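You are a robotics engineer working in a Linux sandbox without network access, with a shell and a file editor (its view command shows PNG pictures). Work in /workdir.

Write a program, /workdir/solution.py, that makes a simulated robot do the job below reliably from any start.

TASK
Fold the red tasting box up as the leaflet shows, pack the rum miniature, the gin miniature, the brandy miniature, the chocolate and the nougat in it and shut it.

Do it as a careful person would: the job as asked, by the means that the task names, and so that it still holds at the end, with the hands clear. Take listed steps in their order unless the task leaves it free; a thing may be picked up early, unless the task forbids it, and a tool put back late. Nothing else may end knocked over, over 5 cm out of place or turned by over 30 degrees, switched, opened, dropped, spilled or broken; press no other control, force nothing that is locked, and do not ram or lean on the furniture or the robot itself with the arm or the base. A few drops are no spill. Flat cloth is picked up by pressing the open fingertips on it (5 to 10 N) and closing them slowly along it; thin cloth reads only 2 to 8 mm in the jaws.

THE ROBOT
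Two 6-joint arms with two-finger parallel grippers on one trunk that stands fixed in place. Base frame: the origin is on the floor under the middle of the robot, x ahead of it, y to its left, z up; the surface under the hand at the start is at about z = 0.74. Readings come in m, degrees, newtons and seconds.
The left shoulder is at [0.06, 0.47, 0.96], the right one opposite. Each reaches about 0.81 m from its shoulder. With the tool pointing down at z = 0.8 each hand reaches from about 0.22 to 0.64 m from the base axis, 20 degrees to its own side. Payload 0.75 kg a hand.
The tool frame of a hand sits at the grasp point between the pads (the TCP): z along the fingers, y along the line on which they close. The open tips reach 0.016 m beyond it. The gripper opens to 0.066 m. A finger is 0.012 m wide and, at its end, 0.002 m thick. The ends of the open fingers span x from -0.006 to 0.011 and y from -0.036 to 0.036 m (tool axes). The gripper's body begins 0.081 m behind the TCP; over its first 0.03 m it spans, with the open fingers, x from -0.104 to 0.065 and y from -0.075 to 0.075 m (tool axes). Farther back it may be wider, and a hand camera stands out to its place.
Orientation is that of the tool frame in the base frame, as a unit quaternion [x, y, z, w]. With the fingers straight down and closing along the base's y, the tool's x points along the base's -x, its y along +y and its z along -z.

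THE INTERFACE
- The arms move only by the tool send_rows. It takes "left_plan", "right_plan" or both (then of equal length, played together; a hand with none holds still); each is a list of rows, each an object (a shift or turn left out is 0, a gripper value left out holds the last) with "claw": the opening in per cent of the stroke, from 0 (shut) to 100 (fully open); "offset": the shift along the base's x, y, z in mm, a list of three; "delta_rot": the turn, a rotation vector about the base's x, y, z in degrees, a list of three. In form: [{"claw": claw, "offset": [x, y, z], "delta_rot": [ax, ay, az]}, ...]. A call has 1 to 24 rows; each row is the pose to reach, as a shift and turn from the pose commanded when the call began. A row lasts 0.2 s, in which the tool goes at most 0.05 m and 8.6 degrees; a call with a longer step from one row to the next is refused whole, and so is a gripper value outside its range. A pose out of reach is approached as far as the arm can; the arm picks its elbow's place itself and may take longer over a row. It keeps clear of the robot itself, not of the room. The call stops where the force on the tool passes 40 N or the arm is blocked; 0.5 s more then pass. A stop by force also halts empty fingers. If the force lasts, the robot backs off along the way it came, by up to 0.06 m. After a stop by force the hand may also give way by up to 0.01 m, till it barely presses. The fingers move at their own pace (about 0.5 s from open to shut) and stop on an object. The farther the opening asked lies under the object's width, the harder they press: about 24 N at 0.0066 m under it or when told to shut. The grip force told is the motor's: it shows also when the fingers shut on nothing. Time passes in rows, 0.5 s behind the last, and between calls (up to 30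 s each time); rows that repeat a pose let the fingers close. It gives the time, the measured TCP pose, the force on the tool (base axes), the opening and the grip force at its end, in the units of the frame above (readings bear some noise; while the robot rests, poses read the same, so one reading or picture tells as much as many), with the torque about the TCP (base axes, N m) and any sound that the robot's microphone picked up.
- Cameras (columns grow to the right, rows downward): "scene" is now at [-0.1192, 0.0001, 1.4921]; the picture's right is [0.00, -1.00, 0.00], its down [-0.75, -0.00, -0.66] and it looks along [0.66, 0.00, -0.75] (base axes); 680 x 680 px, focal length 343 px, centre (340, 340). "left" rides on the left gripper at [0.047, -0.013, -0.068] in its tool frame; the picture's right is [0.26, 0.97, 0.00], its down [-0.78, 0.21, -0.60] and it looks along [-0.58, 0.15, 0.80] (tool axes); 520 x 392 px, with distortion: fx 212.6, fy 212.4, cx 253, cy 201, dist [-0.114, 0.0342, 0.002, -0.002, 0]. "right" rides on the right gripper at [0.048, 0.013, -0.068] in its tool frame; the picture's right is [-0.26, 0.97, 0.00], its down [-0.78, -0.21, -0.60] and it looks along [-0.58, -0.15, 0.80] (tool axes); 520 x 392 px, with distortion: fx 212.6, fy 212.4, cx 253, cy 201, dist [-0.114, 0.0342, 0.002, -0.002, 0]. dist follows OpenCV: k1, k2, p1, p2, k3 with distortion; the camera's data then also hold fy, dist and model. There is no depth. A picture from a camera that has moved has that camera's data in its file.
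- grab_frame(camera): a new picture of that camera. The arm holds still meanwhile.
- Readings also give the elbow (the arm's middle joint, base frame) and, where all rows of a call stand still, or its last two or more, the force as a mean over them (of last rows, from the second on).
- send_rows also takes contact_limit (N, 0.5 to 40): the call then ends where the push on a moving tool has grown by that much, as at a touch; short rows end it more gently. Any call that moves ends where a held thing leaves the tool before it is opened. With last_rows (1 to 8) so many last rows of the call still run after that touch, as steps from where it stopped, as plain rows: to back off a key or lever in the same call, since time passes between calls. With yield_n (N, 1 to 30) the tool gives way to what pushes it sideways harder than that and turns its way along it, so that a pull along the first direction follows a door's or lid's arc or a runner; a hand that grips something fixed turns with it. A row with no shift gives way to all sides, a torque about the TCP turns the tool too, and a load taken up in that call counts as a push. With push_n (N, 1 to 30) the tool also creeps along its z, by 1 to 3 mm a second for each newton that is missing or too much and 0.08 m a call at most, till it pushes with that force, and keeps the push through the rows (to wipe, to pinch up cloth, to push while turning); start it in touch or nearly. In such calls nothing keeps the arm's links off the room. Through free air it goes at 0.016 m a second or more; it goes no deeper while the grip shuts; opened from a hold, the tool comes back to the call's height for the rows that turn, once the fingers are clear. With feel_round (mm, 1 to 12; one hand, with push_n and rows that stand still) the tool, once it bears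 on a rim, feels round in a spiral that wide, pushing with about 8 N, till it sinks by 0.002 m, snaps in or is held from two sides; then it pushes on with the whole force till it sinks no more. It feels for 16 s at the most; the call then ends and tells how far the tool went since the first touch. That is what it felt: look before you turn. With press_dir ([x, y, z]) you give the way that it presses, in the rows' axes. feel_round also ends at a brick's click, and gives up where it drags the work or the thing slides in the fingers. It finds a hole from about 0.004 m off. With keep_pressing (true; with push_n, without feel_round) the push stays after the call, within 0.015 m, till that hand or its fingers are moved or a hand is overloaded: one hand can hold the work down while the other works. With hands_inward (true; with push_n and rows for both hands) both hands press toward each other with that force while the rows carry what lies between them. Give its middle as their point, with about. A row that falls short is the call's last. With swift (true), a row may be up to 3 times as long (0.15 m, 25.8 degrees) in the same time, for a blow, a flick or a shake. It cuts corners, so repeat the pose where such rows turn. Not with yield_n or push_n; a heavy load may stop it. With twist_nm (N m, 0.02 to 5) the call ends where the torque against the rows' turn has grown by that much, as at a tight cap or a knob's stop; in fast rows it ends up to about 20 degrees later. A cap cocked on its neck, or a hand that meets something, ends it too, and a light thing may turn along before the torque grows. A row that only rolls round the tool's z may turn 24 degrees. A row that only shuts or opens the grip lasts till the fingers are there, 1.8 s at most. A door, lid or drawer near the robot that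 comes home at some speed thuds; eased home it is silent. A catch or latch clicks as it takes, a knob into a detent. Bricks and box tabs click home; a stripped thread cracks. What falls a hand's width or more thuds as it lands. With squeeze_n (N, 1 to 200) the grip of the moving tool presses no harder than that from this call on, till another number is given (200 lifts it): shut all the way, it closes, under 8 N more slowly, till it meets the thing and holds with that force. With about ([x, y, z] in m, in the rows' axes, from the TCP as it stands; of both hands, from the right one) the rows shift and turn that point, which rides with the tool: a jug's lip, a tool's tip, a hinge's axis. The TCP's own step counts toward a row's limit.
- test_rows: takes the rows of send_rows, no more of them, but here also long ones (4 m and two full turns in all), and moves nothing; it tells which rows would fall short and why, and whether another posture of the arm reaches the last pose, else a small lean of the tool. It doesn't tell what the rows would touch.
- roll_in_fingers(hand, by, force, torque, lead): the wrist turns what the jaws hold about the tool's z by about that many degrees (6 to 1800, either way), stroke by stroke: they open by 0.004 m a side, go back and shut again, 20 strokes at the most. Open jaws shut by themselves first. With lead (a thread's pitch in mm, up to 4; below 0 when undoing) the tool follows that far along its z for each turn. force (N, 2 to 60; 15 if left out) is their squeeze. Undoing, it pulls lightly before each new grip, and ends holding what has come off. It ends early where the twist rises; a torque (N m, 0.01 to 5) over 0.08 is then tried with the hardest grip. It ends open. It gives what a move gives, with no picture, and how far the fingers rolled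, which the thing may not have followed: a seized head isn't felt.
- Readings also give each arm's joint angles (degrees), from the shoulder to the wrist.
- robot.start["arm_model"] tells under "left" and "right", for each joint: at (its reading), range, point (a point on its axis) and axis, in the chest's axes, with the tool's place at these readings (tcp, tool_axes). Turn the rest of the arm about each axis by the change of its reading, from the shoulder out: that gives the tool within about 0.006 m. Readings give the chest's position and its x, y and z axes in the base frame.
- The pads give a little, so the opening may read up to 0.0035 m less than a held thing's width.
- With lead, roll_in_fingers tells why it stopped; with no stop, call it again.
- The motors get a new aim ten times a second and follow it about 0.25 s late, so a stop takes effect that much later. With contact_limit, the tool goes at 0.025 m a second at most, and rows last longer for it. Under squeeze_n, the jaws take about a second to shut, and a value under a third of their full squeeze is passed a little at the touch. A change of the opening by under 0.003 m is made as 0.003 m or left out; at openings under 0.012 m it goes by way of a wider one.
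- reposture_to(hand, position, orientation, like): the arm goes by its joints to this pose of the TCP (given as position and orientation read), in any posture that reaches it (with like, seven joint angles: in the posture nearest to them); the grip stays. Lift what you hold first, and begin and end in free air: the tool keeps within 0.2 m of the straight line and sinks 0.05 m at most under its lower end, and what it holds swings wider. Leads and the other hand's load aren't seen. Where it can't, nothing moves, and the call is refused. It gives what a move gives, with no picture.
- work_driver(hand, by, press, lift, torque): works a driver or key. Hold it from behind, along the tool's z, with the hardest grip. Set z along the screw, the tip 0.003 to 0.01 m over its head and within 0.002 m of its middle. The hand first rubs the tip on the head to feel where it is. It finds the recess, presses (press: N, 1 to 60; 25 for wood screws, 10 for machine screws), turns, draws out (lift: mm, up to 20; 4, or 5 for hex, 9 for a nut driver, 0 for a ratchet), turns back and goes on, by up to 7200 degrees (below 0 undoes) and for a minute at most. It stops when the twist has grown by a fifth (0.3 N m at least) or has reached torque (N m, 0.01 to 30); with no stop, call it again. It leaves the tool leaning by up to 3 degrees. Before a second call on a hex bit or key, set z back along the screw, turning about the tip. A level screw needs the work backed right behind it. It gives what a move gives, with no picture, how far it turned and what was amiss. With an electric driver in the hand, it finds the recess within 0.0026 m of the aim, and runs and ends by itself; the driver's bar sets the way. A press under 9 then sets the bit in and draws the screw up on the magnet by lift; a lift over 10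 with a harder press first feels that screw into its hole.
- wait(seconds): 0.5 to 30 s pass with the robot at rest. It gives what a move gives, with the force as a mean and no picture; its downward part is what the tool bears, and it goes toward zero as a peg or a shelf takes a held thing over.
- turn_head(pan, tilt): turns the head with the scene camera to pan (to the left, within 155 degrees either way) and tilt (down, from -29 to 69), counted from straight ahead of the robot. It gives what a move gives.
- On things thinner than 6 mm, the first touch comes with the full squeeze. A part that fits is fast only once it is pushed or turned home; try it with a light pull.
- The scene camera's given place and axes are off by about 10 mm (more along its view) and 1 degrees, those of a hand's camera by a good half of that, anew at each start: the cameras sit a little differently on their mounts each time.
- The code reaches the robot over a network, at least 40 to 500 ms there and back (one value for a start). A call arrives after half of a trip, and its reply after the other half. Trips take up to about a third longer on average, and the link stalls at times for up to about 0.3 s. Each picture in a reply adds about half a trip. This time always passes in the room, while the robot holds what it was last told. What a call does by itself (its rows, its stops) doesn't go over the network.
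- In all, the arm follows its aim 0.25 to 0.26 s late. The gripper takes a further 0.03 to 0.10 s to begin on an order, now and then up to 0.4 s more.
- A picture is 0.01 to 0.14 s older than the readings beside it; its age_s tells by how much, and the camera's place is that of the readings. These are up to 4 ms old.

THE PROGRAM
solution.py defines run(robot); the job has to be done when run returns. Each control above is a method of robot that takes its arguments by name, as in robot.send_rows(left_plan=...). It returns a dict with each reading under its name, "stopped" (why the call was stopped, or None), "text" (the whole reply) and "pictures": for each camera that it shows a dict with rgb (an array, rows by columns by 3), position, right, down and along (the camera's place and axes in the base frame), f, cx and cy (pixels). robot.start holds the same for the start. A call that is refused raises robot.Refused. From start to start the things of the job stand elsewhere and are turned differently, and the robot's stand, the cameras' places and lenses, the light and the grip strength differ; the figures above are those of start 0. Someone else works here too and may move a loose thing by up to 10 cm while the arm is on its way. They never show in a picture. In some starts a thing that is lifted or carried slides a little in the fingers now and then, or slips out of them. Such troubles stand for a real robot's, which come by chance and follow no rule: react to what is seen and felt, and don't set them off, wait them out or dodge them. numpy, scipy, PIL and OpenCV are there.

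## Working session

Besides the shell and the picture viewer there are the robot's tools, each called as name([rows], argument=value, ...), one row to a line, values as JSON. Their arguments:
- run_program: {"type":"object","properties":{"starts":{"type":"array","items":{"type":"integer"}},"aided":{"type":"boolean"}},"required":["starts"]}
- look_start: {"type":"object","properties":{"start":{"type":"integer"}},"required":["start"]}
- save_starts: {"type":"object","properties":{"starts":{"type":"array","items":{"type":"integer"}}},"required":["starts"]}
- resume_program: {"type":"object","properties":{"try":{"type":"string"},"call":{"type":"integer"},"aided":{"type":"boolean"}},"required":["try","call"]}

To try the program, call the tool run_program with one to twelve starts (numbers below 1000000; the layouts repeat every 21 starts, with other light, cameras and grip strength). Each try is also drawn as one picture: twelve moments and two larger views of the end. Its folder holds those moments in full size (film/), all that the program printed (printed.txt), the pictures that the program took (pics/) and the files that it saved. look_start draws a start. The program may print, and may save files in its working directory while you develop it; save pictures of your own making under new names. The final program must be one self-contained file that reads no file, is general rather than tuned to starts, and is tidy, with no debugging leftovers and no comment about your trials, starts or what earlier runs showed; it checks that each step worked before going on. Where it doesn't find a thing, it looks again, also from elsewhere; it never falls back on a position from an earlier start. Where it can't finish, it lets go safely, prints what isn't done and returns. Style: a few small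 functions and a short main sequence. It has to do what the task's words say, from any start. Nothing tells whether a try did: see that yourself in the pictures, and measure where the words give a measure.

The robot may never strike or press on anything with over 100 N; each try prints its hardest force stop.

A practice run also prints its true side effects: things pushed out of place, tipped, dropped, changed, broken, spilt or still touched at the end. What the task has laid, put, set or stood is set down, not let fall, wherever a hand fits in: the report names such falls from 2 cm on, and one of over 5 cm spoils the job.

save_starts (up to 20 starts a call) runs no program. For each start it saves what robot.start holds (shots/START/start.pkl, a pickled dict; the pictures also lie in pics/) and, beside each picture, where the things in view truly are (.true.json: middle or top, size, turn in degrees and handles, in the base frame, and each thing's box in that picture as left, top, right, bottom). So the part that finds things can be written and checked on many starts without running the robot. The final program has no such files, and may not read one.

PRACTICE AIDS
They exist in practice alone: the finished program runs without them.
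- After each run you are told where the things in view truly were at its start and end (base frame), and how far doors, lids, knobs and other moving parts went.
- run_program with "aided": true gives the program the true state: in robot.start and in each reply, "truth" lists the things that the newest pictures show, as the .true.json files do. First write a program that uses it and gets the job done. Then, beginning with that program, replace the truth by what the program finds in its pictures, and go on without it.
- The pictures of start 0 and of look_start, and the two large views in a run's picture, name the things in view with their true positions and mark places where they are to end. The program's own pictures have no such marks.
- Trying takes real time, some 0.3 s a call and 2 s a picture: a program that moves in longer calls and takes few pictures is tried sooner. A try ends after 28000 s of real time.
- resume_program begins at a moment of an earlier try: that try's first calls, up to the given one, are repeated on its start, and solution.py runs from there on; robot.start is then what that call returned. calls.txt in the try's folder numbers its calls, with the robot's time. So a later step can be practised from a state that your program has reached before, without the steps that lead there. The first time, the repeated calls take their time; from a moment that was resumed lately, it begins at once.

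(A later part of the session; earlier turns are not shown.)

View /workdir/v/a.png

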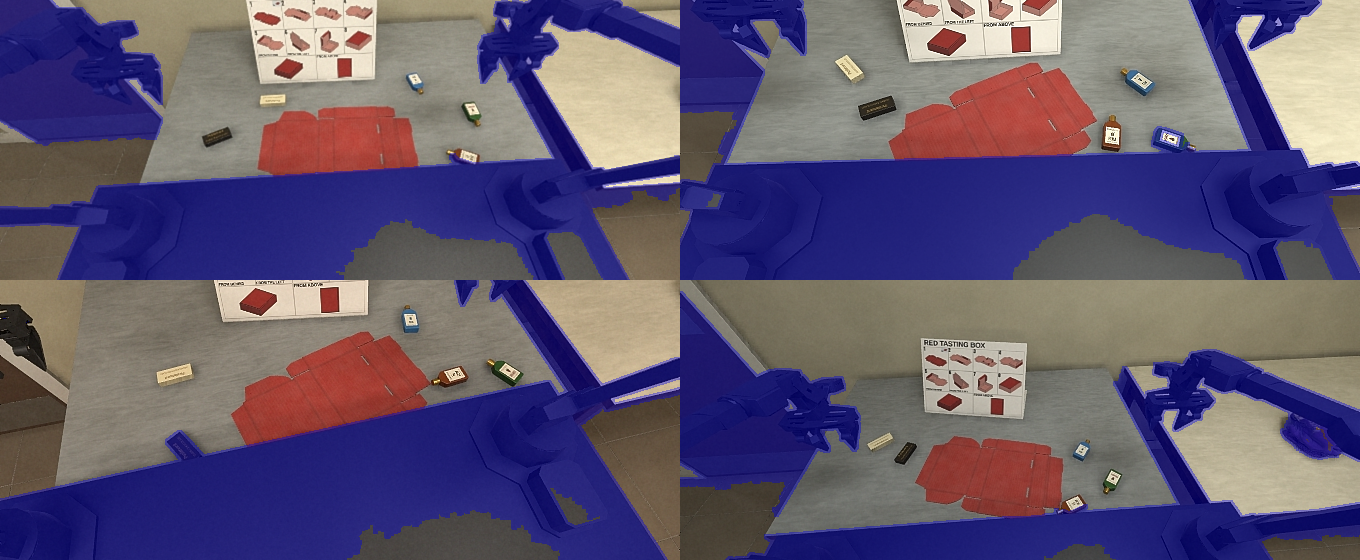

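```bash
cd /workdir && ls && wc -l src/*.py && cat src/b_see.py
```

```text
__pycache__
cal.pkl
crops.py
dev.py
dry.py
dry2.py
ed.py
err19.pkl
ffit.py
fold.py
items.py
j1.py
j2.py
j3.py
j4.py
kin.py
lay.py
lg.py
lib.py
m1.py
mk
old
pics
probe1.py
probe2.py
q.py
resight.py
rig.py
runs
sheet.py
shots
slips.py
sm.py
solution.py
src
st.py
st2.py
start0
t1.py
t2.py
t3.py
t4
t5
tfit.py
tmpl.py
tr
v
vis.py
x1.py
x2.py
x3.py
x4.py
x5.py
x6.py
  210 src/a_base.py
  248 src/b_see.py
  319 src/c_rig.py
  342 src/d_fold.py
  112 src/dev.py
  340 src/e_pack.py
 1571 total


# ------------------------------------------------------------------------------------------------ seeing
Picture = namedtuple("Picture", "rgb pose focus centre dist close")


def picture(data, flip):
    """A camera's data in this program's units, mirrored if flip is -1."""
    mirror, (k1, k2, p1, p2) = np.array([1, flip, 1]), data.get("dist", np.zeros(4))[:4]
    rgb = np.float32(data["rgb"][:, ::flip])
    place = 1000 * mirror * data["position"] - TABLE_HEIGHT * UP
    centre = np.array([data["cx"] if flip > 0 else rgb.shape[1] - data["cx"], data["cy"]]) - 0.5
    return Picture(rgb, (place, frame(mirror * data["along"], y=mirror * data["down"])),
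                   np.array([data["f"], data.get("fy", data["f"])]), centre, (k1, k2, p1, flip * p2), "dist" in data)


def project(pic, points):
    """Pixels of points given in the camera's frame; NaN outside its cone."""
    x, y = points[:, :2].T / np.where(points[:, 2] > 5, points[:, 2], np.nan)
    k1, k2, p1, p2 = pic.dist
    r2 = x * x + y * y
    gain = np.where(r2 < 4, 1 + k1 * r2 + k2 * r2 * r2, np.nan)
    return np.column_stack([x * gain + 2 * p1 * x * y + p2 * (r2 + 2 * x * x),
                            y * gain + p1 * (r2 + 2 * y * y) + 2 * p2 * x * y]) * pic.focus + pic.centre


def sample(image, pixels, fill=np.nan):
    at = np.nan_to_num(pixels, nan=-9)
    return map_coordinates(image, [at[..., 1], at[..., 0]], order=1, cval=fill, output=np.float32)


def find_edges(field, at, normal, reach, least):
    """Along each normal, how far off the field falls most steeply (NaN where it doesn't)."""
    steps = np.arange(-reach - 1.5, reach + 1.6, 0.5)
    profile = sample(field, at[:, None] + normal[:, None] * steps[:, None])
    fall, steps = np.nan_to_num(profile[:, :-4] - profile[:, 4:], nan=-999), steps[3:-3]
    before, here, after = fall[:, :-2], fall[:, 1:-1], fall[:, 2:]
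    peak = (here >= np.maximum(before, after)) & (np.minimum(before, after) > -999) & (here > least)
    best = np.arange(len(at)), (peak * here * np.exp(-0.5 * (steps / reach) ** 2)).argmax(1)
    fine = 0.25 * (before - after)[best] / np.minimum((before - 2 * here + after)[best], -1e-6)
    return np.where(peak[best], steps[best[1]] + fine, np.nan)


def fit_edges(pic, model, measure, mean, cov, reaches, start=None):
    """Robustly updates an estimate (mean, cov) so that a model's edges lie on those of a picture.

    model(x) gives edge points and tangents in the camera's frame; measure(x, pixels, normals, reach) tells how far
    along its normal each edge really lies."""
    x, prior = np.array(mean if start is None else start, float), np.linalg.inv(cov)
    probes = np.diag(np.sqrt(np.diag(cov)) * 1e-3)
    for reach in reaches:
        points, tangents = model(x)
        at = project(pic, points)
        along = project(pic, points + 0.1 * tangents) - at
        normal = along[:, ::-1] * [-1, 1] / np.linalg.norm(along, axis=1)[:, None]
        offset = measure(x, at, normal, reach)
        ok = np.isfinite(offset)
        slopes = np.nan_to_num([((project(pic, model(x + e)[0][ok]) - at[ok]) * normal[ok]).sum(1) / e.sum() for e in probes])
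        step = np.zeros(len(x))
        for scale in reach * np.array([0.6, 0.4, 0.25, 0.25]):
            weighted = slopes * (1 + ((offset[ok] - step @ slopes) / scale) ** 2) ** -2 / (2 * scale) ** 2
            info = prior + weighted @ slopes.T
            step = np.linalg.solve(info, weighted @ offset[ok] + prior @ (mean - x))
        x = x + step
    return x, np.linalg.inv(info)


def find_mount(pic, nominal, opening):
    """Where a hand's camera really sits in the tool frame, from the outlines of the open fingers."""
    points, tangents = [], []
    for s in (1, -1):
        for a, b, n in (((15.28, 15.09, -14), (9.11, 2.37, 16), 20), ((9.11, 0, 16), (-0.57, 0, 16.05), 4),
                        ((-0.57, 0, 16.05), (-18.57, 4.95, -34), 25)):
            a, b = ((end + Y * opening / 2) * [1, s, 1] for end in (a, b))
            points += [a + (b - a) * (i + 0.8) / (n + 0.6) for i in range(n)]
            tangents += [s * unit(b - a)] * n
    darkness = -60 * np.log(pic.rgb.max(2) + 30)

    def model(x):
        place, axes = nudged(nominal, x)
        return (points - place) @ axes, tangents @ axes

    error, _ = fit_edges(pic, model, lambda x, at, normal, reach: find_edges(darkness, at, normal, reach, 9), np.zeros(6),
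                         np.diag(np.square([4, 4, 6, 0.3, 0.3, 0.3])), (30, 24, 16, 9, 5, 3, 2))
    return nudged(nominal, error)


def redness(rgb, grain):
    """How red each pixel is; NaN on and beside black parts over grain pixels wide, which hide what lies behind."""
    red = rgb @ np.float32([1, -1.5, 0.5])
    black = np.uint8((rgb.max(2) < 85) & (red < 0.25 * rgb[..., 0] + 4))
    kernel = np.ones((grain, grain))
    return np.where(cv2.dilate(cv2.morphologyEx(black, cv2.MORPH_OPEN, kernel), kernel), np.nan, red)


def box_edges(box, eye, face=1):
    """Points and tangents along the rims of the panels' faces toward a camera (face -1: away), in its frame."""
    points, tangents = [], []
    for name, (origin, axes) in panel_poses(box).items():
        toward = np.sign((eye[0] - origin) @ axes[:, 2])
        points.append((RIMS[name][0] + face * toward * BOARD / 2 * UP) @ axes.T + origin)
        tangents.append(toward * RIMS[name][1] @ axes.T)
    return (np.vstack(points) - eye[0]) @ eye[1], np.vstack(tangents) @ eye[1]


def visible_edges(pic, box, eye, at, normal):
    """Which rim points show as an end of the red: those on the silhouette, and unhidden ones beside a cut face."""
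    mask = np.zeros(pic.rgb.shape[:2], np.uint8)
    for rim in np.split(at, np.cumsum([len(r[0]) for r in RIMS.values()])[:-1]):
        rim = rim[np.isfinite(rim[:, 0])]
        if len(rim) > 2:
            cv2.fillPoly(mask, [np.int32(np.round(16 * rim))], 1, shift=4)
    on_outline = sample(cv2.morphologyEx(mask, cv2.MORPH_CLOSE, np.ones((3, 3))), at + 2.5 * normal, 1) < 0.5
    band = ((project(pic, box_edges(box, eye, -1)[0]) - at) * normal).sum(1)
    by_cut = np.concatenate([r[2] for r in RIMS.values()]) & (band > 2.5)
    rays = box_edges(box, eye)[0] @ eye[1].T
    for name, (origin, axes) in panel_poses(box).items():
        start, local = (eye[0] - origin) @ axes, rays @ axes
        share = -start[2] / (local[:, 2] + 1e-9)
        by_cut &= ~((0 < share) & (share < 0.97) & within(PANELS[name].outline, start + share[:, None] * local))
    return on_outline | by_cut


class Plan:
    """A picture redrawn as if seen from straight above, on the level of the point middle."""

    def __init__(self, pic, middle, half, cell):
        self.eye, self.cell, self.corner = pic.pose[0], cell, middle - half * (X + Y)
        n = 2 * int(half / cell) + 1
        self.points = self.corner + cell * np.moveaxis(np.mgrid[:n, :n, :1], 0, -1)[:, :, 0]
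        at = project(pic, (self.points.reshape(-1, 3) - self.eye) @ pic.pose[1]).reshape(n, n, 2)
        self.rgb = np.dstack([sample(pic.rgb[..., k], at, 0) for k in range(3)])

    def draw(self, solids):
        """The cells that convex solids cover, as the camera sees them."""
        mask = np.zeros(self.rgb.shape[:2], np.float32)
        for corners in solids:
            rays = corners - self.eye
            cells = (self.eye + rays * (self.corner[2] - self.eye[2]) / np.minimum(rays[:, 2:], -1) - self.corner) / self.cell
            cv2.fillConvexPoly(mask, cv2.convexHull(np.int32(16 * cells[:, 1::-1])), 1, shift=4)
        return mask

    def match(self, evidence, stencils, slack):
        """The score, index and shift of the stencil that fits the evidence best within slack of where it is drawn."""
        k = int(slack / self.cell)
        scores = np.array([cv2.matchTemplate(evidence, s[k:-k, k:-k], cv2.TM_CCORR) for s in stencils])
        index, *cell = np.unravel_index(scores.argmax(), scores.shape)
        return scores.max(), index, self.cell * (np.array(cell) - k)

    def red(self):
        """1 where the box's red shows, -1 where it doesn't, 0 where that can't be told."""
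        share = redness(self.rgb, 3) / (self.rgb[..., 0] + 1)
        return np.float32(np.nan_to_num(np.clip(8 * (share - 0.4), -1, 1)))


def box_solids(box):
    return [PANELS[name].outline @ axes.T + origin for name, (origin, axes) in panel_poses(box).items()]


def match_box(pic, box, slack, yaws):
    """The box's state with the place and yaw at which it covers the red best, and the share that red bears out."""
    plan = Plan(pic, np.r_[box[:2], 0], 340 + slack, 4)
    states = [np.r_[box[:2], box[2] + yaw, box[3:]] for yaw in yaws]
    stencils = [plan.draw(box_solids(state)) for state in states]
    score, index, shift = plan.match(plan.red(), stencils, slack)
    return np.r_[box[:2] + shift, states[index][2:]], score / stencils[index].sum()


def match_hinge(pics, box, name, doubt):
    """The angle of a hinge at which the box covers the red in some pictures best."""
    index, angles = BOX_STATE.index(name), np.arange(0, 120, 3)
    origin, axes = panel_poses(box)[name]
    scores = -20 * np.square((angles - box[index]) / doubt)
    for pic in pics:
        plan = Plan(pic, (origin + axes @ PANELS[name].crease) * (X + Y), 200, 2)
        red = plan.red()
        scores += [(plan.draw(box_solids(np.r_[box[:index], a, box[index + 1:]])) * red).sum() for a in angles]
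    return angles[scores.argmax()]


# Logarithms of each colour's red, green and blue over the table's.
COLOURS = {"table": (-0.15, -0.15, -0.15), "red": (0.13, -0.75, -0.83), "amber": (-0.2, -0.8, -1.38), "gold": (0.05, -0.15, -0.75),
           "blue": (-0.84, -0.4, -0.08), "green": (-0.93, -0.6, -1.14), "black": (-1.17, -1.25, -1.37),
           "white": (0.55, 0.55, 0.52), "cream": (0.37, 0.3, 0.1)}


def table_colour(pic):
    rgb = Plan(pic, 430 * X, 400, 6).rgb[45:90].reshape(-1, 3)
    return np.median(rgb[rgb.min(1) > np.maximum(0.72 * rgb.max(1), 70)], axis=0)


def colour_shares(rgb, table, names):
    """How much each pixel belongs to each of the named colours."""
    r, g, b = np.moveaxis(np.log((rgb[:, :, None] + 1) / np.minimum(table * np.exp(list(COLOURS.values())), 256)), 3, 0)
    gaps = ((r - g) / 0.12) ** 2 + ((b - g) / 0.12) ** 2 + (g / 0.25) ** 2
    weights = np.exp(0.5 * (gaps.min(2, keepdims=True) - gaps))
    shares = weights / weights.sum(2, keepdims=True) * rgb.any(2, keepdims=True)
    return np.float32(shares[..., [list(COLOURS).index(name) for name in names]])


def edge_directions(image, faint):
    """The cosine and sine of twice each edge's direction, fading out for steps under faint."""
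    down, right = (np.atleast_3d(cv2.Sobel(image, -1, *order)) / 4 for order in ((0, 1), (1, 0)))
    parts = np.dstack([(down * down - right * right).sum(2), 2 * (down * right).sum(2)])
    return parts / ((down * down + right * right).sum(2, keepdims=True) + faint ** 2)


def item_stencil(plan, item, spot):
    """Weights that reward each part's colour within that part, punish it in a band around it, and reward its outline."""
    origin, axes = lying(*spot)
    parts = [plan.draw([solid @ axes.T + origin]) for solid in item.solids]
    outline = edge_directions(cv2.GaussianBlur(np.dstack(parts), (0, 0), 0.7), 0.5)
    bands = [cv2.dilate(part, np.ones((2 * int(7 / plan.cell) + 1,) * 2)) - part for part in parts]
    parts[0] = np.maximum(parts[0] - sum(parts[1:]), 0)
    weights = np.float32([0.6, 0.25, 0.15] if len(parts) > 1 else [1])
    areas = np.dstack([part / (part.sum() + 1) - band / (band.sum() + 1) for part, band in zip(parts, bands)]) * weights
    return np.dstack([areas, outline / (np.linalg.norm(outline, axis=2).sum() + 1)])


def match_item(pic, table, item, spot, slack, yaws, cell, jaws=None):
    """Where near spot = (x, y, yaw, z) an item lies, and how well it shows there.

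    With jaws = (pose, opening) the picture is a close one: edges count too, and black only between the fingers."""
    plan = Plan(pic, np.array([*spot[:2], spot[3] + 15]), slack + 75, cell)
    colours = colour_shares(plan.rgb, table, item.colours)
    edges = edge_directions(np.log(plan.rgb + 15), 0.25) * cv2.erode(np.float32(plan.rgb.any(2)), np.ones((5, 5)))[..., None]
    if jaws and "black" in item.colours:
        (place, axes), opening = jaws
        colours[np.abs((plan.points - place) @ axes[:, 1]) > opening / 2] = 0
    stencils = [item_stencil(plan, item, spot + [0, 0, yaw, 0]) for yaw in yaws]
    score, index, shift = plan.match(np.dstack([colours, edges * (2 if jaws else 0)]), stencils, slack)
    return spot + [*shift, yaws[index], 0], score


def without_robot(pic, table):
    """A picture in which the large dark patches are blanked."""
    _, labels, stats, _ = cv2.connectedComponentsWithStats(np.uint8(pic.rgb.max(2) < 0.55 * table[1]))
    large = np.uint8(labels > 0) * (stats[labels, cv2.CC_STAT_AREA] > 4000)
    return pic._replace(rgb=pic.rgb * (1 - cv2.dilate(large, np.ones((5, 5))))[..., None])


def search_item(pic, table, item):
    """The best place for an item on the whole table, and how well it shows there."""
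    pic, found = without_robot(pic, table), []
    for y in (-460, 0, 460):
        spot, _ = match_item(pic, table, item, np.array([460.0, y, 0, 0]), 260, range(0, 360, 15), 3)
        found.append(match_item(pic, table, item, spot, 15, range(0, 360, 5), 1.5))
    return max(found, key=lambda match: match[1])
```

```bash
cd /workdir && cat x5.py && cat mk
```

```text
exec(open('x4.py').read().replace("if __name__=='__main__':\n  run","if 0:\n  run"))
from multiprocessing import Pool
import sys
def one(a):
    f,T=a; pic=picture(load(f),1); tb=table_colour(pic); out=[]
    for n,it in ITEMS.items():
        if n not in T: continue
        sp,sc=search_item(pic,tb,it); err=np.linalg.norm(sp[:2]-T[n])
        # best false candidate
        fs=(0,None); wp=without_robot(pic,tb)
        for y in (-460,0,460):
            for x in (330,600):
              for dy in (-115,115):
                if abs(x-T[n][0])<200 and abs(y+dy-T[n][1])<190: continue
                m=match_item(wp,tb,it,np.array([x,y+dy,0,0.]),130,range(0,360,30),3); fs=max(fs,(m[1],m[0][:2].astype(int).tolist()),key=lambda v:v[0])
        out.append((n[:4],sc,err,fs,f))
    return out
jobs=[]
for run in sorted(glob.glob('runs/08[02]*')):
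    L=pickle.load(open(run+'/log.pkl','rb')); T={}
    for n,who,r,x,arms in L:
        if n<=36: T.update({t['name']:np.array(t['centre'][:2])*1000 for t in r.get('truth',[]) if 'centre' in t})
    calls=[l.split() for l in open(run+'/calls.txt')]; grabs=[int(c[0]) for c in calls if c[-1]=='grab_frame']
    pics=[p for p in sorted(glob.glob(run+'/pics/*.png'),key=lambda p:int(p.split('/')[-1].split('_')[0])) if not p.split('/')[-1].startswith('000_')]
    jobs.append(([p for g,p in zip(grabs,pics) if g>35 and 'scene' in p][0],T))
R=[o for r in Pool(2).map(one,jobs) for o in r]
for k in('rum ','gin ','bran','choc','noug'):
    v=[o for o in R if o[0]==k]; print(k,'scores',sorted(round(float(o[1]),2) for o in v)[:6],'max err %.0f'%max(o[2] for o in v),'false',sorted((round(float(o[3][0]),2),o[3][1],o[4].split('/')[1][9:]) for o in v)[-3:],'weakest',min(v,key=lambda o:o[1])[4])
#!/bin/sh
# ./mk [python lines appended] builds the dev version; ./mk final builds the clean one
cd /workdir
cat src/a_base.py src/b_see.py src/c_rig.py src/d_fold.py src/e_pack.py > solution.py
if [ "$1" != final ]; then cat src/dev.py >> solution.py; for l in "$@"; do echo "$l" >> solution.py; done; fi
python3 -m py_compile solution.py
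```

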